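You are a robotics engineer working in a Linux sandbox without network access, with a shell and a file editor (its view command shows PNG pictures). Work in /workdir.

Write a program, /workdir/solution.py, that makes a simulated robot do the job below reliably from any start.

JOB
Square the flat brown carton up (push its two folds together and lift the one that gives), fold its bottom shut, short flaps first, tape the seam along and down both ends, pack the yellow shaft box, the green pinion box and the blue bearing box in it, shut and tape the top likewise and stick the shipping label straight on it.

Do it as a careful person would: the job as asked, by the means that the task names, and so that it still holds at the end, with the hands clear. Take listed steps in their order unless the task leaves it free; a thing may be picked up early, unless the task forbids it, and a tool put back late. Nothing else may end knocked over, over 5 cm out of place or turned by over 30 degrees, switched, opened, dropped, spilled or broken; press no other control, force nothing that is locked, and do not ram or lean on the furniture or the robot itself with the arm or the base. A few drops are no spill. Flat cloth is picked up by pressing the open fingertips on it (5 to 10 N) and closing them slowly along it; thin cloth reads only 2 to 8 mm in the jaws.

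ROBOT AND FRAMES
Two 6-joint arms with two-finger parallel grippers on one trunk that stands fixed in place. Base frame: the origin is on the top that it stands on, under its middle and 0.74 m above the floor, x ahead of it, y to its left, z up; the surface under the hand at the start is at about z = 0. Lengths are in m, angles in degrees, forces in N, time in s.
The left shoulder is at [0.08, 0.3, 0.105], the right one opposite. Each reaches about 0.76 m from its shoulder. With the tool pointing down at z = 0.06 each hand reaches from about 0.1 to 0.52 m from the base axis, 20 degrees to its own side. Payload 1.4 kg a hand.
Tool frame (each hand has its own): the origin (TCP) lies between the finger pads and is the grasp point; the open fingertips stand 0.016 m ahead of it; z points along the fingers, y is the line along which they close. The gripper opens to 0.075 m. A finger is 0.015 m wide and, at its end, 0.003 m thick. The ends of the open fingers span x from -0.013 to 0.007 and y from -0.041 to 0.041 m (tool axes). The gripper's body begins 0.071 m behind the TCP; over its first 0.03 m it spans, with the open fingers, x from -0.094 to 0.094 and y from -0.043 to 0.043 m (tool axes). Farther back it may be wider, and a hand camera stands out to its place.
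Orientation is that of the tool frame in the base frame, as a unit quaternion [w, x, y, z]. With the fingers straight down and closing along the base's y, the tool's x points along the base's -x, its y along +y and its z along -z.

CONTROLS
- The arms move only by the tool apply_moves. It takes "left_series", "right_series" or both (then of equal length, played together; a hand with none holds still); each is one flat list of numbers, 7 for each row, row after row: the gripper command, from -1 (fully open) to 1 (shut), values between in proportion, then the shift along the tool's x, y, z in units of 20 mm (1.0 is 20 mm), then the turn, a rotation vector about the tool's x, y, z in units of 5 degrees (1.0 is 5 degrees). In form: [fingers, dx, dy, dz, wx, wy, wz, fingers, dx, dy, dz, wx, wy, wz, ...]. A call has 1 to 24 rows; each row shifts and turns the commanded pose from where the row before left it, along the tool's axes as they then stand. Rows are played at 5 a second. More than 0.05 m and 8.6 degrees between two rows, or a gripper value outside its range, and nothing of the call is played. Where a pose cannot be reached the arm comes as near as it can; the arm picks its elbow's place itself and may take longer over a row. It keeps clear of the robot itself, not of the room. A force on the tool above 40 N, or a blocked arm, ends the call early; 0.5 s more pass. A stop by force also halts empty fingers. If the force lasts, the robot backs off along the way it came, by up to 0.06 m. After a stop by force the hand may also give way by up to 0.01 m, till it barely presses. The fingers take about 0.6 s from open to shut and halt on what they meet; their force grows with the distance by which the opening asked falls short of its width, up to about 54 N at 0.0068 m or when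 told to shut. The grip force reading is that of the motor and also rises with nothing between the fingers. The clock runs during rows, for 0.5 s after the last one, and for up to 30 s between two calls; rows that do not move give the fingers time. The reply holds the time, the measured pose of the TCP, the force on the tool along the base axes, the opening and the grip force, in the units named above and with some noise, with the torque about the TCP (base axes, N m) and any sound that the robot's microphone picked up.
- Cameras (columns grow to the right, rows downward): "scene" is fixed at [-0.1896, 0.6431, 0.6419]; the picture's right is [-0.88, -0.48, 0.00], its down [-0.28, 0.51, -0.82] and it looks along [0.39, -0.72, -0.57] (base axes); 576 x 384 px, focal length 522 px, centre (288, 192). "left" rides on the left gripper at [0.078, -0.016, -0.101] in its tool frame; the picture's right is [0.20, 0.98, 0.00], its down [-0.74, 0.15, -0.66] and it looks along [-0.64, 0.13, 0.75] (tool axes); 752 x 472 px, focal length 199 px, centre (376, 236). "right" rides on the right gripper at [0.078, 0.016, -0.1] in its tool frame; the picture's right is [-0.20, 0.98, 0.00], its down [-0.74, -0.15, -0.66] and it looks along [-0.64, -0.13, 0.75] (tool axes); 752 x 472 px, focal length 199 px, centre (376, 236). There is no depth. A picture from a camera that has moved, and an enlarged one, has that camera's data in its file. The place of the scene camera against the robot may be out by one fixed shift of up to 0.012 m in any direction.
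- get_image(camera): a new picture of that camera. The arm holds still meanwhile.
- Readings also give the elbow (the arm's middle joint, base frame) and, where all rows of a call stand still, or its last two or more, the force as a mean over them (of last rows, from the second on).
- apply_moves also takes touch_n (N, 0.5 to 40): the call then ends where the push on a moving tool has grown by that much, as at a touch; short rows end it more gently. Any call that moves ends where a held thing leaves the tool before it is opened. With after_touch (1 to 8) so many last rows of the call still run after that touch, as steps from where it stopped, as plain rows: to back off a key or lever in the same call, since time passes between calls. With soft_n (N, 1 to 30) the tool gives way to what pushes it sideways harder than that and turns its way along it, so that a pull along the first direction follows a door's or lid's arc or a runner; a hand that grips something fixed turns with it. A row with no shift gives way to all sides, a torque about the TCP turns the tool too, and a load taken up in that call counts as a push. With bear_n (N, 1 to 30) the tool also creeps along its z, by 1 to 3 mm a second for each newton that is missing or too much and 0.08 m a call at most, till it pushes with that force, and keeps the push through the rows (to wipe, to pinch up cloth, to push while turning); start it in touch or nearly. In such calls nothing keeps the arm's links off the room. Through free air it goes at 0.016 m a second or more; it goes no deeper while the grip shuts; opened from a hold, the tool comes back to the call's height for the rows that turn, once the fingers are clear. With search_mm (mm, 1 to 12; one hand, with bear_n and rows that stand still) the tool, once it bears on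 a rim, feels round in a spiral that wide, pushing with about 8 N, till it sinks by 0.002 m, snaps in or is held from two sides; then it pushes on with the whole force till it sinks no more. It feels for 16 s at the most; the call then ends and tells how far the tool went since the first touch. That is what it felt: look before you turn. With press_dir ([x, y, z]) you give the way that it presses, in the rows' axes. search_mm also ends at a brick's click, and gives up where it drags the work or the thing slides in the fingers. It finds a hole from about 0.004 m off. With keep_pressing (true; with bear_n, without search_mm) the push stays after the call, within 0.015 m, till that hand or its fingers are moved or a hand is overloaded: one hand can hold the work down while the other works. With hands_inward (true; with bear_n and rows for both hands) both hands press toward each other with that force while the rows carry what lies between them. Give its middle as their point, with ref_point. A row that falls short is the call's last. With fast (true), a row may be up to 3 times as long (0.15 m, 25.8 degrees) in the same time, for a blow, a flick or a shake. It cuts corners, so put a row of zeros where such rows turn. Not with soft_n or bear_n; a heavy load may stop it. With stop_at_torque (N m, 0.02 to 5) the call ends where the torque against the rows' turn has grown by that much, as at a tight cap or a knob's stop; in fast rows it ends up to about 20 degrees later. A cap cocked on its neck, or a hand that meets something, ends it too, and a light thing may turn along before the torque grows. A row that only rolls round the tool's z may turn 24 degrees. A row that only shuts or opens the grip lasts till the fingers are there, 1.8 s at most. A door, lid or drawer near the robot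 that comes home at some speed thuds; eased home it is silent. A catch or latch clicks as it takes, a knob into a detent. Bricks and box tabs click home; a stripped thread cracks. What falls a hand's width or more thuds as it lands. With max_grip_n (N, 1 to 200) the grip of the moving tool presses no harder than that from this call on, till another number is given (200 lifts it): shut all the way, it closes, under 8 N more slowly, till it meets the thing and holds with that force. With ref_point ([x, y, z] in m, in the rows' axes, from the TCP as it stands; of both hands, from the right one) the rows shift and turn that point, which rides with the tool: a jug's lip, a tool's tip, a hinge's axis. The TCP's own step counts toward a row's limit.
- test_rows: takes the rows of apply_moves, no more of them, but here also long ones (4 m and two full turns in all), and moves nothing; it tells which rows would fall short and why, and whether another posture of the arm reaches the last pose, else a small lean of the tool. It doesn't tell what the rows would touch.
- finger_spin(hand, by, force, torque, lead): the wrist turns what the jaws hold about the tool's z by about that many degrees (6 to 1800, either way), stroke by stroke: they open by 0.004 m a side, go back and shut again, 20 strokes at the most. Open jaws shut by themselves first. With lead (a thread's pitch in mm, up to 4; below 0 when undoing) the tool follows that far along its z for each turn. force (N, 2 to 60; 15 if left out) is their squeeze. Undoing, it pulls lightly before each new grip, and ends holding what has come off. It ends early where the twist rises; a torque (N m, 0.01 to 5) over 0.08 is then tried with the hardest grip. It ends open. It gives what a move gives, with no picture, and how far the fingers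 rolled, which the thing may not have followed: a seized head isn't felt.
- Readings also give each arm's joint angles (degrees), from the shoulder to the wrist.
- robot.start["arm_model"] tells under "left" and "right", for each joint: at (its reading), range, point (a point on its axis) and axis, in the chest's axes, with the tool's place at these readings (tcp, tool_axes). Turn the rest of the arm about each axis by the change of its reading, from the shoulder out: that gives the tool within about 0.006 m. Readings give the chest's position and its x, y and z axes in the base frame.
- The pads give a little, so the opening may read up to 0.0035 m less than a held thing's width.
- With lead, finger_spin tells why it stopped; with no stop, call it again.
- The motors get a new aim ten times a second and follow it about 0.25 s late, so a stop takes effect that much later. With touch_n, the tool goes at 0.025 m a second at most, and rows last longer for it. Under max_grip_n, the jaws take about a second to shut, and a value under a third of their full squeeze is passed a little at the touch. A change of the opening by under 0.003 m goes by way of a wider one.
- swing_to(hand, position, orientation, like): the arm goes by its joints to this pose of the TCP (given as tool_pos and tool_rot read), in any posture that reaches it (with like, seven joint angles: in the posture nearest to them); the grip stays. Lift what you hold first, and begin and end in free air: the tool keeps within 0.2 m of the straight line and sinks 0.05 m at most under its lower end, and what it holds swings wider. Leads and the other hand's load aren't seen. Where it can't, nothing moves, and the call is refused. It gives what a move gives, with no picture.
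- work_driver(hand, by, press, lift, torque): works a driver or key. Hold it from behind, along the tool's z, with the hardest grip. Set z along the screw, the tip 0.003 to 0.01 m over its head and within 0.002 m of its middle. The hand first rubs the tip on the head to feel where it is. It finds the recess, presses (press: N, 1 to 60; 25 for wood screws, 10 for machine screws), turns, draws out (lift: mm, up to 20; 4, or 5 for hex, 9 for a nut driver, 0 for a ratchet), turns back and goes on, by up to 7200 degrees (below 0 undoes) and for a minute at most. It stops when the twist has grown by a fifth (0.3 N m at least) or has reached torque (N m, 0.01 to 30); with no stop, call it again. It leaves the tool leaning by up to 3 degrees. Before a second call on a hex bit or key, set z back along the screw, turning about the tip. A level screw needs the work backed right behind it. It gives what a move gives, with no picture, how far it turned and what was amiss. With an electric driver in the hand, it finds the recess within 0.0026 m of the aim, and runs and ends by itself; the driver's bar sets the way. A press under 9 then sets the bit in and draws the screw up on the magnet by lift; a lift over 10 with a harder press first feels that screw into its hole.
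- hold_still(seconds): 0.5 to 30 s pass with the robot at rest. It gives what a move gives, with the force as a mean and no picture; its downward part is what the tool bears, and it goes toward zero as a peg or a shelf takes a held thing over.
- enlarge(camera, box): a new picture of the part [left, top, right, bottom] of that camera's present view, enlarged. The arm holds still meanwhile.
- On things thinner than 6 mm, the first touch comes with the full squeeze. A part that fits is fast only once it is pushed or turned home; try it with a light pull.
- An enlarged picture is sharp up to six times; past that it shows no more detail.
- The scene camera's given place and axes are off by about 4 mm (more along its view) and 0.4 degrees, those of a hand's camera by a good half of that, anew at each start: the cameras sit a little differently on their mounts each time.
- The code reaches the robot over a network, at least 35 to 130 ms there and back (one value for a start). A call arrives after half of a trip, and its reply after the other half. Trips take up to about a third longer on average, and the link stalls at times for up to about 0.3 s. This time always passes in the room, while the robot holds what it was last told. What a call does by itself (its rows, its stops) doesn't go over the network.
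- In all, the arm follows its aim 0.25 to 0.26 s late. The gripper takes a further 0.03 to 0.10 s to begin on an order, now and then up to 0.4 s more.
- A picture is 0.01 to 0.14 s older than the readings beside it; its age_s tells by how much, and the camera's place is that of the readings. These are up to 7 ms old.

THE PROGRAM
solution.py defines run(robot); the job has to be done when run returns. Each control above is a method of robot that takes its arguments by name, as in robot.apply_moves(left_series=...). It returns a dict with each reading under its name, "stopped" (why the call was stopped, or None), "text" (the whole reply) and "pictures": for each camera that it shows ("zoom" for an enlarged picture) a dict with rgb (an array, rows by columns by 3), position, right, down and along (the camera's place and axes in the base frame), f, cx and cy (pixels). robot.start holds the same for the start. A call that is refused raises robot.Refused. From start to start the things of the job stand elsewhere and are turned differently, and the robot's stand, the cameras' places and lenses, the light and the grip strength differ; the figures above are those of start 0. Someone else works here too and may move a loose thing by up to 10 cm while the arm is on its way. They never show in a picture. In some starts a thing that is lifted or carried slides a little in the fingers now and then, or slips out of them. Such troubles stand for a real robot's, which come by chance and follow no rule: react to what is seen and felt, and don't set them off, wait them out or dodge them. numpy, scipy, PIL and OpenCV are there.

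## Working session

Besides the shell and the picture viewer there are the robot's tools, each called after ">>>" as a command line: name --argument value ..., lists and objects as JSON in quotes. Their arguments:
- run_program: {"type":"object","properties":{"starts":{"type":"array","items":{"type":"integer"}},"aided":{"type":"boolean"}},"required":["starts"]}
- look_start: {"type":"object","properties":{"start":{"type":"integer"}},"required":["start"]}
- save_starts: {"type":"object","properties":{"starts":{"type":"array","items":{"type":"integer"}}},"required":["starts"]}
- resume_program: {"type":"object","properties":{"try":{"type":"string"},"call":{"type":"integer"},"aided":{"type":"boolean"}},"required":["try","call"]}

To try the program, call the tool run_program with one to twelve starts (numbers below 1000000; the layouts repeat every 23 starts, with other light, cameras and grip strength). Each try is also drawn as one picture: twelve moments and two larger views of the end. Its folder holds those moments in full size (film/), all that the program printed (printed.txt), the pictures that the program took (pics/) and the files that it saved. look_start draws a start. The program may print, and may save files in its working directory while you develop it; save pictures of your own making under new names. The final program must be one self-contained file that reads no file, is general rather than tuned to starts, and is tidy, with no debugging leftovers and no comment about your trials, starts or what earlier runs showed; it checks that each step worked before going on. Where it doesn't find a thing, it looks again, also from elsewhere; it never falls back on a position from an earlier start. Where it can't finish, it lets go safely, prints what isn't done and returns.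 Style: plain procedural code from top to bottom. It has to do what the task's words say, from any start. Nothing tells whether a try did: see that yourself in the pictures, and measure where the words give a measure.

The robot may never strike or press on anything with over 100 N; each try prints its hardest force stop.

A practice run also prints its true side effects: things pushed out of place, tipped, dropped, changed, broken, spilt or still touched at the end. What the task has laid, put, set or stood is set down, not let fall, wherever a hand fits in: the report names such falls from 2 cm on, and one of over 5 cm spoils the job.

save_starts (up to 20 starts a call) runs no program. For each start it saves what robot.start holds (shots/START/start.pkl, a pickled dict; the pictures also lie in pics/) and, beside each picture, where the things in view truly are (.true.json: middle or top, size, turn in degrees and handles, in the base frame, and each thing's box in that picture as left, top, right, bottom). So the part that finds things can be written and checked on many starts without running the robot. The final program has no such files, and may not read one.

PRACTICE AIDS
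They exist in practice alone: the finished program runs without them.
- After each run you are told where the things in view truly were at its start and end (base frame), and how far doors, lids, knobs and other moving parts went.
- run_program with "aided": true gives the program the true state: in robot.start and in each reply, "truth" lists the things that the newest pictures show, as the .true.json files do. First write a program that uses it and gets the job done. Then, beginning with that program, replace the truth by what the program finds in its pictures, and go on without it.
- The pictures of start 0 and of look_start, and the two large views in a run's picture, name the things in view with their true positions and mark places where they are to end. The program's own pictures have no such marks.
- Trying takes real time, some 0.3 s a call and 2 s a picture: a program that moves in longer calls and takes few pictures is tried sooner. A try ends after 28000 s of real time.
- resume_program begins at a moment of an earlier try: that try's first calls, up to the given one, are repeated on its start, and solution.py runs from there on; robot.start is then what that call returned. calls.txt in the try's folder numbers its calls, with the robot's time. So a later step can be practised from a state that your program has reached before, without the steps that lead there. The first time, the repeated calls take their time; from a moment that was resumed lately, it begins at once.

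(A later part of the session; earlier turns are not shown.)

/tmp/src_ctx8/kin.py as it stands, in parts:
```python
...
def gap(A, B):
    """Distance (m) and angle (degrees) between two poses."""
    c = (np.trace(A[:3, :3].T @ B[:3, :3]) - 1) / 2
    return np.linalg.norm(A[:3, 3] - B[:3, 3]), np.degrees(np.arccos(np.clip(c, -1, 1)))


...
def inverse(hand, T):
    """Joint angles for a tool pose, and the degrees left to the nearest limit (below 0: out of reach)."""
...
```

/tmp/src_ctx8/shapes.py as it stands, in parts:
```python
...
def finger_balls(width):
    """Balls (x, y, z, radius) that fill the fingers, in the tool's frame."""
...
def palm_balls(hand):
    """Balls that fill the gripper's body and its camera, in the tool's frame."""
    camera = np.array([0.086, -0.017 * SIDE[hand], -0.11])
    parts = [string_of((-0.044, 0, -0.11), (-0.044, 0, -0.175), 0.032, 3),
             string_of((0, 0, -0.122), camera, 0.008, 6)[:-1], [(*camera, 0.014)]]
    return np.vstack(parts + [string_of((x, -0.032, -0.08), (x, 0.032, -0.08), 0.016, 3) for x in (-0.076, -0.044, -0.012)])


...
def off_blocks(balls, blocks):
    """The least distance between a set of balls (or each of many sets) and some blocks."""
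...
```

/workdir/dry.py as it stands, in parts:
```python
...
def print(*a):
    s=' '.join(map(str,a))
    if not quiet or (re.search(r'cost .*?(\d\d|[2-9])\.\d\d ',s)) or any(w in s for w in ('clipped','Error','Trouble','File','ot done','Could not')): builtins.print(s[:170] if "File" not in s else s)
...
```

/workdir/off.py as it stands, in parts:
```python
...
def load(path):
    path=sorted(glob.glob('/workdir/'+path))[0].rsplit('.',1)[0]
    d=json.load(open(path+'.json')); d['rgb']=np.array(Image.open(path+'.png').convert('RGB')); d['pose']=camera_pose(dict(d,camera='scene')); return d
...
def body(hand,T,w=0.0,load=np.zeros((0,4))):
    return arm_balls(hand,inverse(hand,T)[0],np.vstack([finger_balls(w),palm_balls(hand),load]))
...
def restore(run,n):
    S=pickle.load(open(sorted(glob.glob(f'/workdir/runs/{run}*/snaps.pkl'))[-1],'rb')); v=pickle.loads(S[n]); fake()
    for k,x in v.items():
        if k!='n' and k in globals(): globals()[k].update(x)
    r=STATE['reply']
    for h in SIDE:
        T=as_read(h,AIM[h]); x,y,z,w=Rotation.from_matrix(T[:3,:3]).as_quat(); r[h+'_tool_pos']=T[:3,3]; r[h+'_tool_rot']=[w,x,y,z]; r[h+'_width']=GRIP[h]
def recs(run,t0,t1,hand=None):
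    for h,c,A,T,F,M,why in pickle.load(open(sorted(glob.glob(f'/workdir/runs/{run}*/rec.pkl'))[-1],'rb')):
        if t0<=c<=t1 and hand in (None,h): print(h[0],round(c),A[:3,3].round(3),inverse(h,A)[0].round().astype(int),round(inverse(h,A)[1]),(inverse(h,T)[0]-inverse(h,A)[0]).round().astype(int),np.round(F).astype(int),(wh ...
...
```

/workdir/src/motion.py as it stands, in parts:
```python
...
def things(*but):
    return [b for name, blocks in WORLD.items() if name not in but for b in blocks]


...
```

```bash
cd /workdir && cat tl.sh lg.sh; grep -n "" runs/067_start10/log.txt | sed -n '/fold the top shut/,$p' | cut -c1-210 | head -60
```

```text
#!/bin/bash
# tl.sh RUN_startN k : the k-th tape pass
./lg.sh $1 | awk -v k=$2 '/\] hold:/{if(!on){n++; on=1}} /tape laid|trouble/{on=0} on&&n==k' | grep "^#\|hold:\|stop" | sed -E 's/^#[0-9]+ d//; s/ err//; s/-0/0/g; s/rip, rip/rip/; s/ \| K.* b\[/ b[/; s/stopped in row [0-9]+ //; s/; the comm.*//' | tr '\n' ';'; echo
#!/bin/bash
# lg.sh RUN_startN [from] [to] : short log
f=$(ls -d /workdir/runs/$1* | head -1); [ -d /workdir/runs/$1 ] && f=/workdir/runs/$1
sed -n "/${2:-.}/,/${3:-NOTHING}/p" $f/log.txt | sed -E 's/ ([lr])\[[^]]*\] e\[/ \1[/g; s/ F\[[^]]*\]//g; s/s\/[0-9]+\]/]/; s/ [bt]\[(-?[0-4]\??,?){4}\]//g; s/0\.([0-9])/.\1/g; s/^ +/ /' | grep -v "^ option\|^ track" | cut -c1-${W:-130}
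151:== call 367: fold the top shut
152:   saw tape gun left [0.248 0.493] 0.91 err [4 3] -0.3
153:   option right 162 cost 1.02 margin 49 room 0.003
154:[626s/1231] hold: r[0.309 0.021 0.106] e[48 59 86] 22d F[0 0 16] | K[0.238 -0.006 0.052] yaw-154 up+z~0 c90 b[90,90,90,90] t[91,90,90,90]
155:#380 d[-1 3 -1] a78 err[-5 -1 -5] K[-1 1] 0 
156:#381 d[1 -1 -0] a78 err[-5 -1 -4] K[-1 1] 0 
157:   stop: stopped in row 3 (right hand): the arm was blocked (hand on something outside); the commanded pose is now the measured one
158:#382 d[ 6 23 -32] a80 err[-5 -1 -3] K[2 2] 0 rip
159:   stop: stopped in row 16 (right hand): the arm was blocked (hand on something outside); the commanded pose is now the measured one
160:#383 d[ 8 26 -38] a80 err[-6 -2 -3] K[5 2] 1 rip, snap
161:Could not tape the top: the roller has run off the seam.
162:      at tape_seam:1917 with_gun:1884 lay_tape:1856 roll:1826
163:== call 384: trouble
164:   settle left 0.012 2.6
165:   settle right 0.021 5.5
166:   carton 0.88 c92 err [ 0 -4  1] [ 0  0 -1] c1.4
167:      flap 1 90 [ 0.  -9.3 -1.8  4.5  0. ]
168:   pair 1630 222 cost 0.49 0.17 room 0.170
169:[675s/1351] squeeze: l[0.232 0.064 0.084] e[-13 25 -14] 7d F[-2 7 1] r[0.283 -0.114 0.077] e[4 -17 -8] 4d F[2 -9 0] | K[0.26 -0.025 0.052] yaw-157 up+z~0 c90 b[90,90?,90,90] t[91,42,88,53]
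170:[677s/1353] half: l[0.227 0.075 0.084] e[-13 24 -14] 7d F[0 5 0] r[0.281 -0.103 0.078] e[3 -17 -7] 4d F[2 -6 0] | K[0.256 -0.014 0.052] yaw-156 up+z~0 c90 b[90,90?,90,90] t[91,42,88,53]
171:[678s/1357] carried: l[0.223 0.085 0.084] e[-11 23 -14] 7d F[-1 4 1] r[0.28 -0.092 0.078] e[5 -18 -7] 4d F[2 -8 2] | K[0.254 -0.004 0.052] yaw-156 up+z~0 c90 b[90,90?,90,90] t[91,42,88,53]
172:   carton 0.91 c92 err [ 2 -3  1] [ 0  0 -2] c1.8
173:[687s/1376] brought: | K[0.254 -0.003 0.052] yaw-155 up+z~0 c90 b[90?,90?,90?,90?] t[91,42,88,53]
174:   saw tape gun left [0.244 0.498] 0.91 err [3 3] 0.3
175:   stop: stopped in row 21 (left hand): the arm was blocked; the commanded pose is now the measured one
176:   option right 162 cost 1.02 margin 51 room 0.003
177:[721s/1433] hold: r[0.333 0.022 0.105] e[56 60 86] 22d F[0 0 17] | K[0.254 -0.003 0.052] yaw-155 up+z~0 c90 b[90,90?,90,90] t[91,90,90,90]
178:#426 d[2 -9 2] a77 err[-5 -2 -7] K[-1 3] 2 
179:#427 d[3 -8 4] a77 err[-6 -2 -6] K[-1 3] 2 
180:   stop: stopped in row 3 (right hand): the arm was blocked (hand on something outside); the commanded pose is now the measured one
181:#428 d[ 4 23 -30] a78 err[-6 -2 -6] K[2 4] 2 rip, snap
182:   stop: stopped in row 16 (right hand): the arm was blocked (hand on something outside); the commanded pose is now the measured one
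183:#429 d[ 7 37 -38] a79 err[-5 -2 -5] K[5 5] 3 rip, snap
184:Could not tape the top: the roller has run off the seam.
185:      at tape_seam:1917 with_gun:1884 lay_tape:1856 roll:1826
186:== call 430: trouble
187:   settle left 0.012 2.7
188:   settle right 0.023 5.6
189:   carton 0.88 c92 err [ 1 -3  1] [0 0 0] c1.8
190:      flap 1 90 [  0.  -10.   -2.1   4.3   0. ]
191:      flap 3 90 [  0.  -17.2 -10.6   0.3   0. ]
192:   pair 1630 222 cost 0.48 0.23 room 0.170
193:[774s/1546] squeeze: l[0.244 0.057 0.085] e[-15 27 -14] 7d F[-4 8 1] r[0.311 -0.116 0.078] e[7 -16 -7] 3d F[-2 -4 -1] | K[0.278 -0.03 0.053] yaw-153 up+z~0 c90 b[90,90?,90,90] t[91,43,88,53]
194:[776s/1548] half: l[0.236 0.07 0.085] e[-11 24 -14] 7d F[1 4 2] r[0.3 -0.104 0.078] e[10 -17 -7] 4d F[5 -8 0] | K[0.269 -0.017 0.053] yaw-154 up+z~0 c90 b[90,90?,90,90] t[91,43,88,53]
195:[777s/1551] carried: l[0.222 0.086 0.085] e[-14 24 -13] 7d F[-2 5 1] r[0.285 -0.089 0.078] e[10 -15 -7] 4d F[4 -7 2] | K[0.256 -0.001 0.053] yaw-155 up+z~0 c90 b[90,90?,90,90] t[91,43,88,53]
196:   carton 0.91 c92 err [ 2 -2  1] [0 0 0] c1.8
197:[786s/1569] brought: | K[0.256 -0. 0.052] yaw-156 up+z~0 c90 b[90?,90?,90?,90?] t[91,43,88,53]
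198:   saw tape gun left [0.236 0.505] 0.91 err [3 3] -0.3
199:   settle left 0.007 2.4
200:   option right 162 cost 1.04 margin 52 room 0.003
201:[820s/1626] hold: r[0.332 0.021 0.104] e[53 55 86] 22d F[1 0 16] | K[0.256 -0.001 0.052] yaw-155 up+z~0 c90 b[90,90?,90,90] t[91,90,90,90]
202:#474 d[-1 0 5] a76 err[-6 -7 -13] K[-1 2] 0 
203:   stop: stopped in row 4 (right hand): the arm was blocked (hand on something outside); the commanded pose is now the measured one
204:#475 d[ 9 23 -28] a79 err[-6 -6 -12] K[4 3] 1 
205:   stop: stopped in row 15 (right hand): the arm was blocked (hand on something outside); the commanded pose is now the measured one
206:#476 d[13 26 -34] a79 err[-7 -6 -12] K[8 5] 1 
207:Could not tape the top: the roller has run off the seam.
208:      at tape_seam:1917 with_gun:1884 lay_tape:1856 roll:1826
209:== call 477: trouble
210:Not done: tape the top, stick the label on
```

```bash
cd /workdir && cat > /tmp/t4.py <<'E'
exec(open('/workdir/off.py').read())
for d in sorted(glob.glob('/workdir/runs/06[47]_*')):
    R=pickle.load(open(d+'/rec.pkl','rb')); out=[];cur=None
    for h,c,A,T,F,M,why in R:
        if h!='right': continue
        g=gap(A,T)
        if g[0]>0.05:
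            if cur is None: cur=[c,0,0,0]; out.append(cur)
            cur[1]=max(cur[1],g[0]); cur[2]=max(cur[2],g[1]); cur[3]=max(cur[3],np.abs(inverse(h,A)[0]-inverse(h,T)[0]).max())
        else:
            if why and 'blocked' in why and cur is not None: cur.append('BLOCK')
            cur=None
    print(d[-12:],' '.join(f"{o[0]:.0f}s:{o[1]*1000:.0f}/{o[2]:.0f}/{o[3]:.0f}{'B' if len(o)>4 else ''}" for o in out))
E
python3 /tmp/t4.py; grep -h "option right\|hold:" runs/067_start1[145]/log.txt | grep -B1 hold: | cut -c1-100 | head -30
```

```text
s/064_start1 380s:109/25/14 400s:72/16/12 494s:105/24/13 514s:71/16/12 810s:102/22/13 830s:58/13/11 937s:108/23/13 958s:59/13/11 1050s:107/23/13 1070s:58/13/11 1169s:106/23/13 1190s:58/13/11 1281s:107/23/13 1301s:59/13/11 1392s:106/23/13 1412s:58/13/11 1508s:105/23/13 1529s:59/14/11 1621s:105/23/13 1641s:58/14/11 1735s:105/23/14 1756s:58/14/11
/064_start17 593s:109/25/15 615s:73/16/12 706s:97/23/14 727s:69/15/12 839s:104/24/14 861s:70/16/12 1126s:107/23/14 1148s:57/13/11
s/064_start3 369s:106/24/14 390s:69/15/12 499s:103/23/13 521s:69/15/12 607s:102/23/12 629s:69/15/12 915s:108/23/14 937s:57/13/11 1024s:103/22/13 1046s:57/13/11
s/064_start5 359s:103/23/14B 454s:99/23/14B 459s:95/23/15 480s:68/16/11 594s:95/21/12B 664s:98/22/13B 669s:100/24/15 690s:69/16/12
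s/064_start6 338s:99/23/14 359s:69/15/12 467s:93/22/12 489s:69/15/12 756s:105/23/13 778s:54/12/10
s/064_start8 338s:107/24/14 360s:71/15/12 469s:103/23/12 490s:70/15/12 761s:104/23/13 782s:54/12/11
/067_start10 337s:112/24/14 358s:64/14/11 626s:109/22/12B 721s:116/23/14B 820s:109/22/12B
/067_start11 336s:115/25/16 356s:58/13/12B 361s:65/14/13 475s:106/24/15 491s:87/21/14 500s:65/15/10B 504s:65/15/10 770s:91/20/12 792s:51/11/9 812s:51/11/9
/067_start14 396s:105/24/15 417s:65/15/12 682s:89/20/12
/067_start15 439s:112/24/14 462s:66/14/10 743s:75/17/9
s/067_start7 460s:115/25/15B 559s:112/25/15 580s:66/15/12
s/067_start9 
   option right 162 cost 1.15 margin 39 room 0.002
[336s/640] hold: r[0.323 0.052 0.19 ] e[39 57 91] 23d F[0 0 16] | K[0.251 0.012 0.136] yaw29 up-z~0 
   option right 651 cost 0.42 margin 29 room 0.027
[356s/698] hold: r[0.289 -0.04 0.183] e[-15 20 55] 13d F[0 -2 26] w0.0081 | K[0.221 -0.014 0.135] ya
--
   option right 161 cost 1.02 margin 32 room 0.003
[475s/925] hold: r[0.328 0.033 0.191] e[40 54 81] 22d F[1 0 16] | K[0.251 0.001 0.136] yaw24 up-z~0 
   option right 651 cost 0.41 margin 31 room 0.027
[500s/988] hold: r[0.306 -0.05 0.19 ] e[11 30 61] 15d F[0 -1 18] w0.0088 | K[0.248 -0.011 0.136] yaw
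--
   option right 158 cost 0.99 margin 28 room 0.003
[770s/1463] hold: r[0.333 0.043 0.108] e[37 53 59] 18d F[0 0 13] | K[0.252 0. 0.052] yaw-156 up+z~0 
   option right 378 cost 0.33 margin 28 room 0.026
[792s/1514] hold: r[0.281 -0.063 0.106] e[8 30 44] 11d F[0 0 16] w0.0087 | K[0.252 0. 0.052] yaw-156
--
   option right 161 cost 1.00 margin 31 room 0.004
[396s/791] hold: r[0.329 0.044 0.19 ] e[38 57 81] 22d F[0 1 16] | K[0.254 0.003 0.136] yaw24 up-z~0 
   option right 651 cost 0.41 margin 32 room 0.027
[417s/844] hold: r[0.308 -0.045 0.189] e[10 28 62] 15d F[1 0 16] w0.0090 | K[0.254 0.004 0.136] yaw2
--
   option right 158 cost 0.86 margin 28 room 0.004
[682s/1338] hold: r[0.32 0.036 0.107] e[37 52 57] 18d F[-2 0 14] | K[0.239 -0.002 0.052] yaw-154 up+
   option right 378 cost 0.33 margin 28 room 0.026
[702s/1398] hold: r[0.264 -0.071 0.106] e[4 27 42] 11d F[0 0 16] w0.0083 | K[0.239 -0.002 0.052] yaw
--
   option right 162 cost 1.03 margin 40 room 0.003
[439s/845] hold: r[0.317 0.047 0.189] e[35 55 90] 22d F[-1 -1 16] | K[0.249 0.009 0.136] yaw29 up-z~
   option right 651 cost 0.42 margin 30 room 0.027
[462s/906] hold: r[0.304 -0.034 0.19 ] e[5 29 62] 14d F[1 2 16] w0.0087 | K[0.249 0.009 0.136] yaw29
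--
```

```bash
cd /workdir && for k in 1 2 3; do ./tl.sh 067_start7 $k | cut -c1-900; done; W=170 ./lg.sh 067_start7 "stand it upright" | grep -v "^ pick" | head -40
```

```text
[365] hold: r[0 0 0] 0d b[90,62,89,66]; stop: (right hand): the arm was blocked (hand on something outside);[13 20 -39] a81[-11 3 -10] K[-17 0] -7 ; stop: (right hand): the arm was blocked (hand on something outside);[13 21 -39] a80[-11 3 -10] K[-18 2] -9 ;
[460] hold: r[38 53 92] 22d b[90,90,90,90];[0 2 -5] a77[-12 1 -10] K[0 0] 0 ;[6 0 -6] a78[-10 0 -9] K[0 0] 0 ;[10 0 -8] a79[-13 1 -8] K[0 0] 0 rip; stop: (right hand): the arm was blocked (hand on something outside);[11 23 -40] a80[-11 1 -9] K[2 0] -1 snap; stop: (right hand): the arm was blocked (hand on something outside);[ 8 24 -40] a79[-11 1 -8] K[-2 -14] -3 rip, snap;
[559] hold: r[41 48 90] 23d b[90,90,90,90];[3 0 0] a77[-13 5 -13] K[2 1] 0 ;[9 -1 1] a78[-12 4 -11] K[2 1] 0 ;[14 1 -1] a79[-14 4 -10] K[2 1] 0 rip;[15 1 0] a78[-14 4 -10] K[2 1] 0 ;[15 -1 3] a78[-14 4 -10] K[2 1] 0 rip;[16 0 -2] a78[-14 5 -10] K[2 1] 0 rip;[23 -3 7] a78[-15 4 -10] K[2 1] 0 ;[39 -1 7] a81[-13 3 -10] K[2 1] 0 rip;[18 -1 9] a78[-12 3 -10] K[2 1] 0 ;[18 -1 7] a78[-10 4 -8] K[2 1] 0 ;[15 0 6] a78[-12 3 -8] K[2 1] 0 rip;[580] hold: r[8 28 63] 15d w.0088 b[90,90,90,90];[12 0 6] a78[-10 3 -6] K[2 1] 0 rip;[11 4 4] a68[-10 3 -5] K[2 1] 0 rip;[10 2 2] a54[-11 2 -3] K[2 1] 0 rip;[11 2 0] a40[-11 3 -2] K[2 1] 0 rip;[15 1 -3] a36[-10 2 -2] K[2 1] 0 ;[13 0 2] a33[-11 2 -2] K[2 1] 0 ;[13 -4 6] a29[-10 2 -2] K[2 1] 0 ;[5 2 7] a26[-6 4 -2] K[2 1] 0 rip;[4 3 10] a26[-5 4 -3] K[1 1] 0 rip;[3 1 5] a44[-5 4 -4] K[1 1] 0 ;[5 -1 7] a52[-5 4 -5] K[1 1] 0 snap;[13 -3 9] a54[-9 3 -5] K[1 1] 0 ;[
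== call 408: stand it upright
 saw yellow shaft box right [ .263 -.387] .78 err [ -1 -17] -179.1
 settle right .026 4.1
 saw yellow shaft box right [ .27  -.358] .84 err [-1  1] -.2
 saw yellow shaft box right [ .271 -.361] .81 err [ 0 -2] .8
[721] low: r[-1 3 11] 1d w.0350 | K[.246 -.005 .052] yaw-155 up+z~0 c89 b[90,90,90,90]
 set yellow shaft box [.258 .05  .029] {'centre': [.253, .055, .024], 'yaw': -155.0, 'tilt': 0}
 saw green pinion box right [ .249 -.266] .92 err [ 0 -3] -1.0
 saw green pinion box right [ .25  -.264] .96 err [ 1 -1] -.2
[744] low: r[1 6 9] 1d w.0527 | K[.245 -.002 .052] yaw-155 up+z~0 c89 b[90,90?,90,90]
 set green pinion box [.336 .002 .027] {'centre': [.332, .002, .022], 'yaw': 115.0, 'tilt': 0}
 saw blue bearing box right [ .326 -.207] .57 err [-3 -2] -2.7
 saw blue bearing box right [ .326 -.206] .58 err [-3 -1] -1.4
 saw blue bearing box right [ .326 -.207] .58 err [-3 -2] -1.3
 saw blue bearing box right [ .325 -.206] .57 err [-4 -1] -1.3
Could not pack the boxes: the blue bearing box can't be made out.
 at pack:1609 move_box:1538 pick_box:1490
== call 482: trouble
 carton .95 c91 err [ 0 -2  1] [0 0 0] c2.1
 saw blue bearing box right [ .326 -.207] .57 err [-3 -2] -1.3
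 settle right .011 1.3
 saw blue bearing box right [ .326 -.206] .59 err [-3 -1] -1.7
 saw blue bearing box right [ .326 -.206] .57 err [-3 -1] -1.4
 saw blue bearing box right [ .326 -.207] .58 err [-3 -2] -1.3
Could not pack the boxes: the blue bearing box can't be made out.
 at pack:1609 move_box:1538 pick_box:1490
== call 522: trouble
 carton .95 c92 err [-1 -3  1] [0 0 1] c2.6
 saw blue bearing box right [ .326 -.206] .59 err [-3 -1] -1.1
 saw blue bearing box right [ .326 -.206] .58 err [-3 -1] -1.3
 saw blue bearing box right [ .325 -.206] .58 err [-4 -1] -1.1
 saw blue bearing box right [ .326 -.206] .58 err [-3 -1] -1.5
Could not pack the boxes: the blue bearing box can't be made out.
 at pack:1609 move_box:1538 pick_box:1490
== call 562: trouble
Not done: pack the boxes, fold the top shut, tape the top, stick the label on
== call 562: end
```

```bash
cd /workdir && grep -n "" runs/067_start11/log.txt | sed -n '/fold the bottom shut/,/tape laid/p' | cut -c1-330 | sed -n 4,32p; grep -h -A3 -B2 "TEXT" runs/067_start15/log.txt | cut -c1-330
```

```text
75:[336s/640] hold: r[0.323 0.052 0.19 ] e[39 57 91] 23d F[0 0 16] | K[0.251 0.012 0.136] yaw29 up-z~0 c89 b[90,90,90,90] t[-0,2,1,0?]
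76:#218 d[5 1 2] a77 err[-6 -2 -8] K[-0 -0] -1 
77:#219 d[4 -0 4] a77 err[-8 -2 -7] K[-0 -0] -1 
78:#220 d[7 -0 3] a78 err[-9 -1 -6] K[0 -0] -1 
79:#221 d[9 0 3] a77 err[-9 -2 -6] K[1 -0] -1 
80:#222 d[10 1 3] a77 err[-8 -1 -6] K[3 -3] 0 rip
81:#223 d[14 4 -3] a78 err[-9 -1 -7] K[5 -4] 1 rip
82:#224 d[20 -3 5] a78 err[-9 -2 -6] K[4 -5] 1 rip
83:#225 d[44 0 4] a81 err[-7 -2 -7] K[4 -5] 1 
84:#226 d[20 -2 6] a78 err[-7 -2 -7] K[4 -5] 1 
85:#227 d[20 -0 4] a78 err[-4 -2 -5] K[4 -5] 1 rip
86:   TEXT 348 left hand out of reach, approached as far as the arm can: row 3 (row 3: the arm would meet the other arm; short by 0.008 m and 1.0 degrees)
87:   stop: out of reach
88:#228 d[10 1 3] a78 err[-7 -2 -4] K[4 -5] 1 
89:   TEXT 349 left hand out of reach, approached as far as the arm can: row 1 (row 1: the arm would meet the other arm; short by 0.003 m and 1.0 degrees)
90:   stop: out of reach
91:#229 d[10 1 4] a78 err[-6 -2 -5] K[4 -5] 1 
92:   TEXT 350 right hand out of reach, approached as far as the arm can: row 1 (row 1: the arm would meet the other arm; short by 0.008 m and 2.0 degrees)
93:   stop: out of reach
94:   option right 651 cost 0.42 margin 29 room 0.027
95:   settle right 0.045 16.0
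96:[356s/698] hold: r[0.289 -0.04 0.183] e[-15 20 55] 13d F[0 -2 26] w0.0081 | K[0.221 -0.014 0.135] yaw17 up-z~0 c89 b[90,90,90,90] t[-0,-8,1?,0?]
97:   stop: stopped in row 8 (left hand): the arm was blocked; the commanded pose is now the measured one
98:#234 d[12 -1 4] a78 err[-5 -3 -5] K[-41 -15] -13 rip
99:#235 d[14 -1 2] a78 err[-6 -1 -3] K[-41 -15] -13 
100:#236 d[13 1 2] a69 err[-7 -2 -3] K[-41 -14] -13 rip, rip
101:#237 d[11 4 1] a55 err[-8 -2 -2] K[-41 -14] -13 rip
102:#238 d[28 7 -34] a44 err[-6 -3 -3] K[-41 -14] -13 snap
103:#239 d[18 2 -17] a37 err[-7 -3 -2] K[-41 -14] -13 
#273 d[6 -5 4] a77 err[-7 1 -5] K[-0 -1] -0 
#274 d[8 -4 3] a77 err[-6 1 -4] K[-0 -1] -0 
   TEXT 451 left hand out of reach, approached as far as the arm can: row 2 (row 2: the arm would meet the other arm; short by 0.006 m and 1.0 degrees)
   stop: out of reach
#275 d[-8 -2 3] a77 err[-7 1 -4] K[-0 -1] -0 
   stop: stopped in row 11 (left hand): the arm was blocked; the commanded pose is now the measured one
```

```bash
cd /workdir && W=150 ./lg.sh 067_start9 "calibrated" | grep -v "^ pick\|\] up:\|^ touch" | head -75; W=150 ./lg.sh 067_start15 "square the carton up" "stand it bottom up$"
```

```text
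== call 66: calibrated
 edge .42 0 .054
 saw tape gun 22 [.253 .544] .72 err [3 5] .1
 saw shipping label 22 [.092 .603] .90 err [0 3] .0
 saw yellow shaft box 22 [ .38  -.093] .91 err [0 0] -.2
 saw green pinion box 22 [ .286 -.069] .87 err [1 1] .4
 saw blue bearing box 22 [.175 .028] .69 err [0 2] .4
 carton .93 c2 err [-2  1  0] [0 0 0] c.0
 slots [np.float64(.41), np.float64(.05)]
== call 68: find the things
 saw yellow shaft box right [ .38  -.091] .81 err [0 2] .1
[99] low: r[0 -1 1] 0d w.0349 | K[.235 .29 .007] yaw90 up-y~0 c2
 set yellow shaft box [ .26  -.37   .017] {'centre': [.261, -.371, .017], 'yaw': .0, 'tilt': 0}
 saw green pinion box right [ .285 -.069] .84 err [0 1] -.5
[118] low: r[0 -3 0] 0d w.0524 | K[.235 .29 .007] yaw90 up-y~0 c2
 set green pinion box [ .3   -.295  .015] {'centre': [.301, -.298, .015], 'yaw': -89.0, 'tilt': 0}
 saw blue bearing box right [.174 .029] .69 err [-1  3] -.6
[134] low: r[-1 -3 0] 0d w.0518 | K[.235 .29 .007] yaw90 up-y~0 c2
 set blue bearing box [ .26 -.22  .01] {'centre': [.259, -.223, .01], 'yaw': .0, 'tilt': 0}
== call 105: set the small boxes aside
 pair 496 207 cost -.10 -.00 room .154
[156] dragged: l[1 8 6] 2d r[-3 2 1] 2d | K[.24 .111 .008] yaw83 up-y~2 c2
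 carton .95 c2 err [0 4 0] [ 0  0 -1] c.0
 pair 497 101 cost -.12 -.02 room .168
[181] dragged: l[1 0 7] 1d r[5 10 8] 4d | K[.25 .078 .007] yaw91 up-y~0 c2
 settle right .013 .4
 carton .96 c2 err [-3  3  0] [0 0 0] c.0
[208] in: l[3 0 2] 2d r[-9 1 4] 1d | K[.252 .071 .007] yaw90 up-y~0 c2
[229] 136: l[-3 5 12] 2d r[-9 1 4] 1d | K[.252 .071 .007] yaw90 up-y~0 c2
 carton .94 c2 err [-2  3  0] [0 0 0] c.0
[240] rest: | K[.252 .071 .007] yaw90 up-y~0 c2
[261] in: l[4 0 3] 2d r[-10 1 4] 1d | K[.253 .064 .007] yaw89 up-y~0 c2
[282] 136: l[-1 5 13] 2d r[-10 1 5] 1d | K[.254 .064 .007] yaw89 up-y~0 c2
 settle left .014 2.4
 carton .94 c2 err [-3  3  0] [0 0 0] c.0
[294] rest: | K[.254 .064 .007] yaw89 up-y~0 c2
[316] in: l[5 2 -2] 2d r[-10 0 4] 1d | K[.254 .056 .007] yaw88 up-y~0 c2
[337] 136: l[4 42 12] 7d r[-10 -3 4] 1d | K[.249 -.056 .079] yaw88 up-y~5 c135
 carton .95 c92 err [1 3 0] [0 0 0] c.7
[348] rest: | K[.25 -.012 .089] yaw89 up-y~0 c92
== call 239: square the carton up
 pair 1204 2104 cost .74 1.84 room .249
 settle right .019 6.2
[363] squeeze: l[4 8 1] 1d r[4 -9 6] 3d | K[.251 -.009 .089] yaw89 up-y~0 c91
[366] half: l[5 8 -1] 3d r[4 -7 -30] 10d | K[.249 -.003 .158] yaw90 up-y~35 c94
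[370] carried: l[6 3 8] 2d r[-5 0 -17] 7d | K[.229 -.002 .149] yaw80 up-z~37 c121 t[-1,6,1,0]
 settle right .020 7.2
 carton .95 c91 err [1 4 0] [0 0 0] c-.5
[380] brought: | K[.263 .012 .089] yaw80 up-y~0 c92 t[-1,6?,1,0]
Could not stand it bottom up: the carton did not go where it should.
 at stand_bottom_up:2032 turn_over:1357 bring:1351
== call 253: trouble
 carton .95 c92 err [1 4 0] [0 0 0] c-.3
 pair 374 821 cost .77 1.11 room .247
[394] squeeze: l[9 6 -1] 2d r[-7 -25 -17] 6d | K[.264 .012 .089] yaw80 up-y~0 c90
[396] half: l[9 5 0] 2d r[-3 -21 -16] 7d | K[.257 .003 .089] yaw84 up-y~0 c89
[397] carried: l[8 4 0] 2d r[2 -17 -12] 6d | K[.25 -.006 .089] yaw89 up-y~0 c89
 carton .95 c89 err [0 2 0] [0 0 0] c.2
[406] brought: | K[.249 -.006 .089] yaw89 up-y~0 c89
 pair 1132 2023 cost .67 1.51 room .248
 settle right .049 13.2
 stop: stopped in row 2 (right hand): the force on the tool passed its limit at 51 N (the readings are from after the stop); the commanded pose is now
[421] squeeze: l[-4 5 -6] 2d r[25 -5 31] 8d | K[.248 -.01 .087] yaw91 up-y~1 c74 b[1,1,5,0]
[424] half: l[1 1 -4] 1d r[-7 1 -15] 5d | K[.212 -.015 .125] yaw92 up-y~15 c59
[427] carried: l[7 3 3] 2d r[-6 1 -3] 4d | K[.202 -.008 .123] yaw95 up-y~18 c61 b[8,1,1,-2]
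 settle right .014 4.9
 carton .96 c77 err [-1  3  0] [0 0 0] c-.6
[437] brought: | K[.206 -.013 .087] yaw91 up-y~0 c78
Could not stand it bottom up: the carton did not go where it should.
 at stand_bottom_up:2032 turn_over:1357 bring:1351
== call 288: trouble
 carton .96 c77 err [-1  4  0] [0 0 0] c-.8
 pair 708 2480 cost 1.29 .68 room .248
[454] squeeze: l[11 6 -7] 4d r[9 -7 5] 3d | K[.213 -.01 .087] yaw91 up-y~0 c78
[456] half: l[9 7 -7] 4d r[7 -7 5] 3d | K[.233 -.005 .087] yaw90 up-y~0 c78
== call 153: square the carton up
 pair 374 2409 cost .74 .91 room .248
[235] squeeze: l[10 8 0] 3d r[6 -9 -3] 3d | K[.248 .015 .089] yaw89 up-y~0 c89
[236] half: l[12 8 0] 3d r[6 -8 -2] 3d | K[.252 .007 .089] yaw88 up-y~0 c89
[238] carried: l[14 8 0] 4d r[6 -8 -2] 3d | K[.256 -.003 .089] yaw87 up-y~0 c88
 carton .95 c89 err [1 0 0] [0 0 0] c-.2
[248] brought: | K[.253 -.004 .088] yaw89 up-y~0 c89
 pair 1051 1942 cost .81 1.47 room .248
 settle right .031 7.8
[262] squeeze: l[-2 9 -6] 2d r[1 -9 9] 4d | K[.253 -.004 .089] yaw89 up-y~0 c87
[266] half: l[1 6 -11] 3d r[-2 -12 -38] 12d | K[.249 -.004 .151] yaw90 up-y~29 c85
[269] carried: l[0 0 6] 1d r[-11 -1 -23] 8d | K[.213 -.011 .15 ] yaw75 up-z~36 c123
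 settle right .024 8.1
 carton .95 c91 err [0 0 0] [0 0 0] c-.5
[279] brought: | K[.263 .009 .089] yaw76 up-y~0 c92
Could not stand it bottom up: the carton did not go where it should.
 at stand_bottom_up:2032 turn_over:1357 bring:1351
== call 180: trouble
 carton .95 c91 err [0 1 0] [0 0 0] c-.8
 pair 546 740 cost .80 1.19 room .246
[294] squeeze: l[11 9 -5] 3d r[-12 -26 -16] 7d | K[.264 .005 .089] yaw76 up-y~0 c90
[295] half: l[11 7 -5] 2d r[-8 -22 -15] 8d | K[.258 -.001 .089] yaw82 up-y~0 c89
[297] carried: l[10 8 -5] 3d r[-1 -18 -13] 6d | K[.252 -.005 .089] yaw89 up-y~1 c89
 carton .96 c89 err [-1  0  0] [0 0 0] c.2
[305] brought: | K[.251 -.005 .088] yaw89 up-y~0 c89
 pair 1132 2023 cost .75 1.58 room .248
 settle right .019 4.9
[320] squeeze: l[-2 10 -5] 2d r[-12 -10 -12] 5d | K[.251 -.006 .089] yaw89 up-y~0 c89
[323] half: l[6 7 -5] 2d r[-1 -10 -33] 10d | K[.249 -.005 .168] yaw88 up-y~44 c93
[326] carried: l[12 9 -1] 4d r[6 -8 -12] 6d | K[.249 0. .137] yaw87 up-z~1 c93
 settle right .015 4.9
 carton .93 c92 err [0 1 0] [ 0  0 -1] c-2.1
 flap 3 .0 [0.  0.  .6 .5 .5]
[336] brought: | K[.246 -0. .137] yaw87 up-z~0 c94
== call 215: stand it bottom up
```

```bash
cd /workdir && cat > /tmp/t5.py <<'E'
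exec(open('/workdir/off.py').read())
recs('067_start9',349,372,'right')
print(); recs('067_start9',407,428,'right')
print(); recs('067_start15',249,270,'right')
E
python3 /tmp/t5.py; grep -n "" runs/067_start9/calls.txt | sed -n '239,247p' | cut -c1-120; grep " set " runs/067_start15/log.txt | head -3; grep calibration runs/067_*/log.txt
```

```text
r 361 [ 0.259 -0.172  0.079] [-10  14 136  65  56 -73] 22 [-1 -2 -1  2  3  5] [ 2 -1 12] 
r 362 [ 0.259 -0.172  0.079] [-10  14 136  65  56 -73] 22 [ 0 -2 -1  2  4  3] [ 1  2 21] 
r 363 [ 0.26  -0.139  0.086] [ -2  10 139  56  62 -86] 25 [-3  0 -1  3  1  2] [ -2 -17  18] 
r 366 [ 0.259 -0.135  0.18 ] [ -1 -21 142  39  67 -84] 20 [-1  3  0  4 -6 -1] [ 1 -8 -1] 
r 370 [ 0.254 -0.131  0.149] [ -1 -22 166 -30  71 -86] 9 [ 0 -1 -1 12 -2  4] [4 0 0] 
r 371 [ 0.262 -0.164  0.148] [-11 -21 161  -9  77 -69] 10 [ 1  2 -3 17 -3 10] [-1  2  0] 

r 417 [ 0.262 -0.167  0.08 ] [ -8  16 132  71  53 -80] 16 [-2 -4 -5  1  6  5] [ 5 -6 24] 
r 418 [ 0.299 -0.172  0.128] [-10  12 127  72  63 -74] 15 [0 0 0 0 0 0] [-1  0  1] stopped in row 2 (right hand):
r 421 [ 0.263 -0.134  0.085] [  0  13 134  63  60 -91] 24 [-2 -2 -3  3  5  2] [ 4 -9 22] 
r 424 [ 0.262 -0.132  0.183] [  0 -20 138  47  63 -89] 24 [ 1  3 -1  5 -3  2] [ 1 -1  0] 
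r 427 [ 0.255 -0.131  0.153] [ -1 -27 164 -16  68 -89] 11 [ 0  1 -3 11  1  7] [ 1 -4  2] 

r 260 [ 0.271 -0.168  0.08 ] [ -7  21 127  77  52 -83] 10 [-1 -2 -3  2  5  4] [ 2  3 15] 
r 260 [ 0.271 -0.168  0.08 ] [ -7  21 127  77  52 -83] 10 [ 0 -2 -2  1  5  3] [ 9  0 23] 
r 262 [ 0.273 -0.134  0.084] [  0  19 129  71  59 -92] 16 [-3  0  0  5  0  1] [  3 -14  21] 
r 266 [ 0.269 -0.133  0.186] [  0 -15 133  56  63 -91] 24 [-1  4 -1  4 -9  0] [  4 -13   1] 
r 269 [ 0.256 -0.132  0.158] [ -1 -28 159  -1  67 -90] 16 [ 0  2 -3 16 -3  9] [-1  0  1] 
239:239 350.8 s get_image
240:240 356.4 s apply_moves
241:241 360.8 s apply_moves
242:242 361.6 s apply_moves
243:243 361.6 s get_image
244:244 363.0 s apply_moves
245:245 366.4 s apply_moves
246:246 369.9 s apply_moves
247:247 371.3 s apply_moves
   set yellow shaft box [ 0.26  -0.37   0.017] {'centre': [0.259, -0.371, 0.017], 'yaw': 0.0, 'tilt': 0}
   set green pinion box [ 0.3   -0.295  0.015] {'centre': [0.3, -0.293, 0.015], 'yaw': -1.0, 'tilt': 0}
   set blue bearing box [ 0.26 -0.22  0.01] {'centre': [0.261, -0.22, 0.01], 'yaw': 0.0, 'tilt': 0}
runs/067_start10/log.txt:   calibration 4625 0.8 [-0.1  0.1  0.1  2.  -1.1 -1.9] [ 0.1  0.2  0.1 -2.1 -1.6 -0.3]
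runs/067_start11/log.txt:   calibration 5985 0.82 [ 0.1  0.1  0.1 -0.3 -1.   1.7] [-0.2  0.1  0.1  1.8  1.   0.3]
runs/067_start14/log.txt:   calibration 4089 0.77 [ 0.1  0.2  0.1  2.6  0.1 -0.5] [-0.1  0.1  0.1  2.5  1.7  2.7]
runs/067_start15/log.txt:   calibration 6502 0.82 [ 0.   0.2  0.1 -2.5 -0.8 -2. ] [-0.   0.1  0.   0.9  0.4 -2.8]
runs/067_start7/log.txt:   calibration 5685 0.78 [ 0.3  0.2  0.1  0.4 -0.9  1. ] [-0.1 -0.  -0.  -1.9  1.4  1.2]
runs/067_start9/log.txt:   calibration 6510 0.81 [ 0.1  0.1  0.1  1.9 -1.2  2.8] [-0.   0.1  0.  -1.5 -0.6 -3.3]
```

```bash
cd /workdir && cat > /tmp/t6.py <<'E'
exec(open('/workdir/off.py').read())
for run,n,t0,t1 in (('067_start9',241,360,364),('067_start9',275,416,422),('067_start15',170,259,263)):
  restore(run,n)
  for h,c,A,T,F,M,why in pickle.load(open(f'/workdir/runs/{run}/rec.pkl','rb')):
    if h=='right' and t0<c<t1:
        for nm,P in (('aim',A),('is',T)):
            B=body(h,P,0.06); G=np.vstack([finger_balls(0.06),palm_balls(h)])
            d=off_blocks(B[:,None],things('carton')); k=d.argmin(); j=(B[:,2]-B[:,3]).argmin()
            print(run,round(c),nm,'box',d[k].round(4),k,G[k] if k<len(G) else len(B)-k,B[k,:3].round(3),'| table',(B[j,2]-B[j,3]).round(3), np.round(F))
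E
python3 /tmp/t6.py
```

```text
067_start9 361 aim box -0.0069 30 [-0.084   0.0423 -0.056   0.0123] [ 0.283 -0.263  0.021] | table 0.009 [ 2. -1. 12.]
067_start9 361 is box -0.0016 30 [-0.084   0.0423 -0.056   0.0123] [ 0.294 -0.261  0.038] | table 0.026 [ 2. -1. 12.]
067_start9 362 aim box -0.0069 30 [-0.084   0.0423 -0.056   0.0123] [ 0.283 -0.263  0.021] | table 0.009 [ 1.  2. 21.]
067_start9 362 is box 0.0 30 [-0.084   0.0423 -0.056   0.0123] [ 0.291 -0.257  0.035] | table 0.023 [ 1.  2. 21.]
067_start9 363 aim box -0.007 30 [-0.084   0.0423 -0.056   0.0123] [ 0.283 -0.227  0.025] | table 0.013 [ -2. -17.  18.]
067_start9 363 is box -0.0035 30 [-0.084   0.0423 -0.056   0.0123] [ 0.283 -0.236  0.029] | table 0.016 [ -2. -17.  18.]
067_start9 417 aim box -0.0046 30 [-0.084   0.0423 -0.056   0.0123] [ 0.277 -0.26   0.024] | table 0.012 [ 5. -6. 24.]
067_start9 417 is box 0.0166 30 [-0.084   0.0423 -0.056   0.0123] [ 0.315 -0.261  0.058] | table 0.046 [ 5. -6. 24.]
067_start9 418 aim box 0.0236 30 [-0.084   0.0423 -0.056   0.0123] [ 0.322 -0.259  0.065] | table 0.052 [-1.  0.  1.]
067_start9 418 is box 0.0236 30 [-0.084   0.0423 -0.056   0.0123] [ 0.322 -0.259  0.065] | table 0.052 [-1.  0.  1.]
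067_start9 421 aim box -0.0063 30 [-0.084   0.0423 -0.056   0.0123] [ 0.278 -0.225  0.026] | table 0.014 [ 4. -9. 22.]
067_start9 421 is box 0.0217 30 [-0.084   0.0423 -0.056   0.0123] [ 0.301 -0.227  0.051] | table 0.038 [ 4. -9. 22.]
067_start15 260 aim box -0.0056 30 [-0.084   0.0423 -0.056   0.0123] [ 0.275 -0.261  0.023] | table 0.011 [ 2.  3. 15.]
067_start15 260 is box 0.003 30 [-0.084   0.0423 -0.056   0.0123] [ 0.298 -0.258  0.042] | table 0.029 [ 2.  3. 15.]
067_start15 260 aim box -0.0056 30 [-0.084   0.0423 -0.056   0.0123] [ 0.275 -0.261  0.023] | table 0.011 [ 9. -0. 23.]
067_start15 260 is box 0.004 30 [-0.084   0.0423 -0.056   0.0123] [ 0.294 -0.255  0.039] | table 0.027 [ 9. -0. 23.]
067_start15 262 aim box -0.0082 30 [-0.084   0.0423 -0.056   0.0123] [ 0.277 -0.226  0.024] | table 0.012 [  3. -14.  21.]
067_start15 262 is box -0.0005 30 [-0.084   0.0423 -0.056   0.0123] [ 0.271 -0.235  0.032] | table 0.019 [  3. -14.  21.]
```

```bash
cd /workdir && cp -r src /tmp/src_ctx9 && cat ed.py && grep -n "things(" src/*.py | grep -v "^src/dbg" | cut -c1-190; sed -n '/^def pressing/,/^def command/p' src/motion.py | tail -14
```

```text
def sub(f,a,b,n=1):
    s=open(f).read(); assert a in s,(f,a); open(f,'w').write(s.replace(a,b) if n==0 else s.replace(a,b,n))
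def cut(f,a,b,new=''):
    """replace from the start of a up to the start of b (or the end)"""
    s=open(f).read(); i=s.index(a); j=s.index(b,i+1) if b else len(s); open(f,'w').write(s[:i]+new+s[j:])
src/carton.py:52:    return best_pair(options, 0.06, [carton_at(K=T) + things("carton") for T in path], dict.fromkeys(SIDE, extra)), outward
src/carton.py:115:    return carton_at(**{end: [angles.get(k, now) for k, now in enumerate(CARTON[end])]}) + things("carton")
src/label.py:22:    extra = awkwardness(hand, laying_way()[::2] @ holds[:, None], 0.01, [things()] * 4) + (askew / 90) ** 2 + (slope / 50) ** 4
src/label.py:23:    before, T = best_option(hand, np.stack([pinches @ pose(-0.035 * Z), pinches], 1), 0.03, [things(LABEL)] * 2, None, extra)
src/label.py:41:    high, low = best_option(hand, np.stack([shifted(options, 0.03 * Z), options], 1), 0.03, [things()] * 2, [body_now(OTHER[hand])] * 2)
src/motion.py:217:def things(*but):
src/motion.py:233:    gripper, blocks, other = gripper_balls(hand), things(), body_now(OTHER[hand])
src/motion.py:334:        if not len(LOAD[hand]) and off_blocks(body_now(hand)[:-14], things() + [block(pose(), (3, 3, 0))]) < 0.02:
src/pictures.py:91:    travel(hand, best_option(hand, options[extra < 2, None], GRIP[hand], [things()], [body_now(OTHER[hand])], extra[extra < 2])[0])
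src/see.py:151:        free = painted(view, [(at(T, cuboid(0, 2 * half + 0.008)), 1) for T, half in things("carton", "behind")]) == 0
src/steps.py:24:    cost = cost + awkwardness(hand, np.stack([starts, shifted(starts, 0.04 * Z)], 1), GRIP[hand], [things(name)] * 2)
src/steps.py:25:    cost = cost + awkwardness(hand, ends.reshape(-1, 1, 4, 4), BOXES[name][1], [things(name)]).reshape(len(places), -1)
src/steps.py:115:    room = np.array([min(0.025, off_blocks(outline(T, size), things(name))) + 0.1 * side * T[1, 3] for T in spots])
src/steps.py:196:        tracks = best_pair(options, 0.0, [things("carton")] * 5, extra)
src/steps.py:233:    track = options[range(len(angles)), best_track(pusher, shifted(options, 0.01 * (Z + along)), 0.0, [things("carton")] * len(angles), extra)]
src/tape.py:115:    blocks = [carton_at(**{upper_end(): [90] * 4}) + things("carton")] * 2
    across = heading(q[0] + 90)
    axes = np.array([Z, across, across, across, unit(np.cross(centre - wrist, across)), -T[:3, 2]])
    points = np.array([arm_base(hand), shoulder, elbow, wrist, centre, centre])
    torque = sum(np.cross(axes, point - points) @ push for point, push in loads)
    low, high = joint_limits(hand)
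    return forward(hand, np.clip(q + np.degrees(torque / STIFFNESS), low + 1, high - 1))[0]


def with_load(hand, T, sign=1):
    """The command that makes up for the weight of what the hand holds (or, with -1, the outcome of a command)."""
    return pressing(hand, T, (at(T, LOAD[hand][:, :3].mean(0)), sign * WEIGHT[hand] * Z)) if WEIGHT[hand] else T


def command(hand, T):
```

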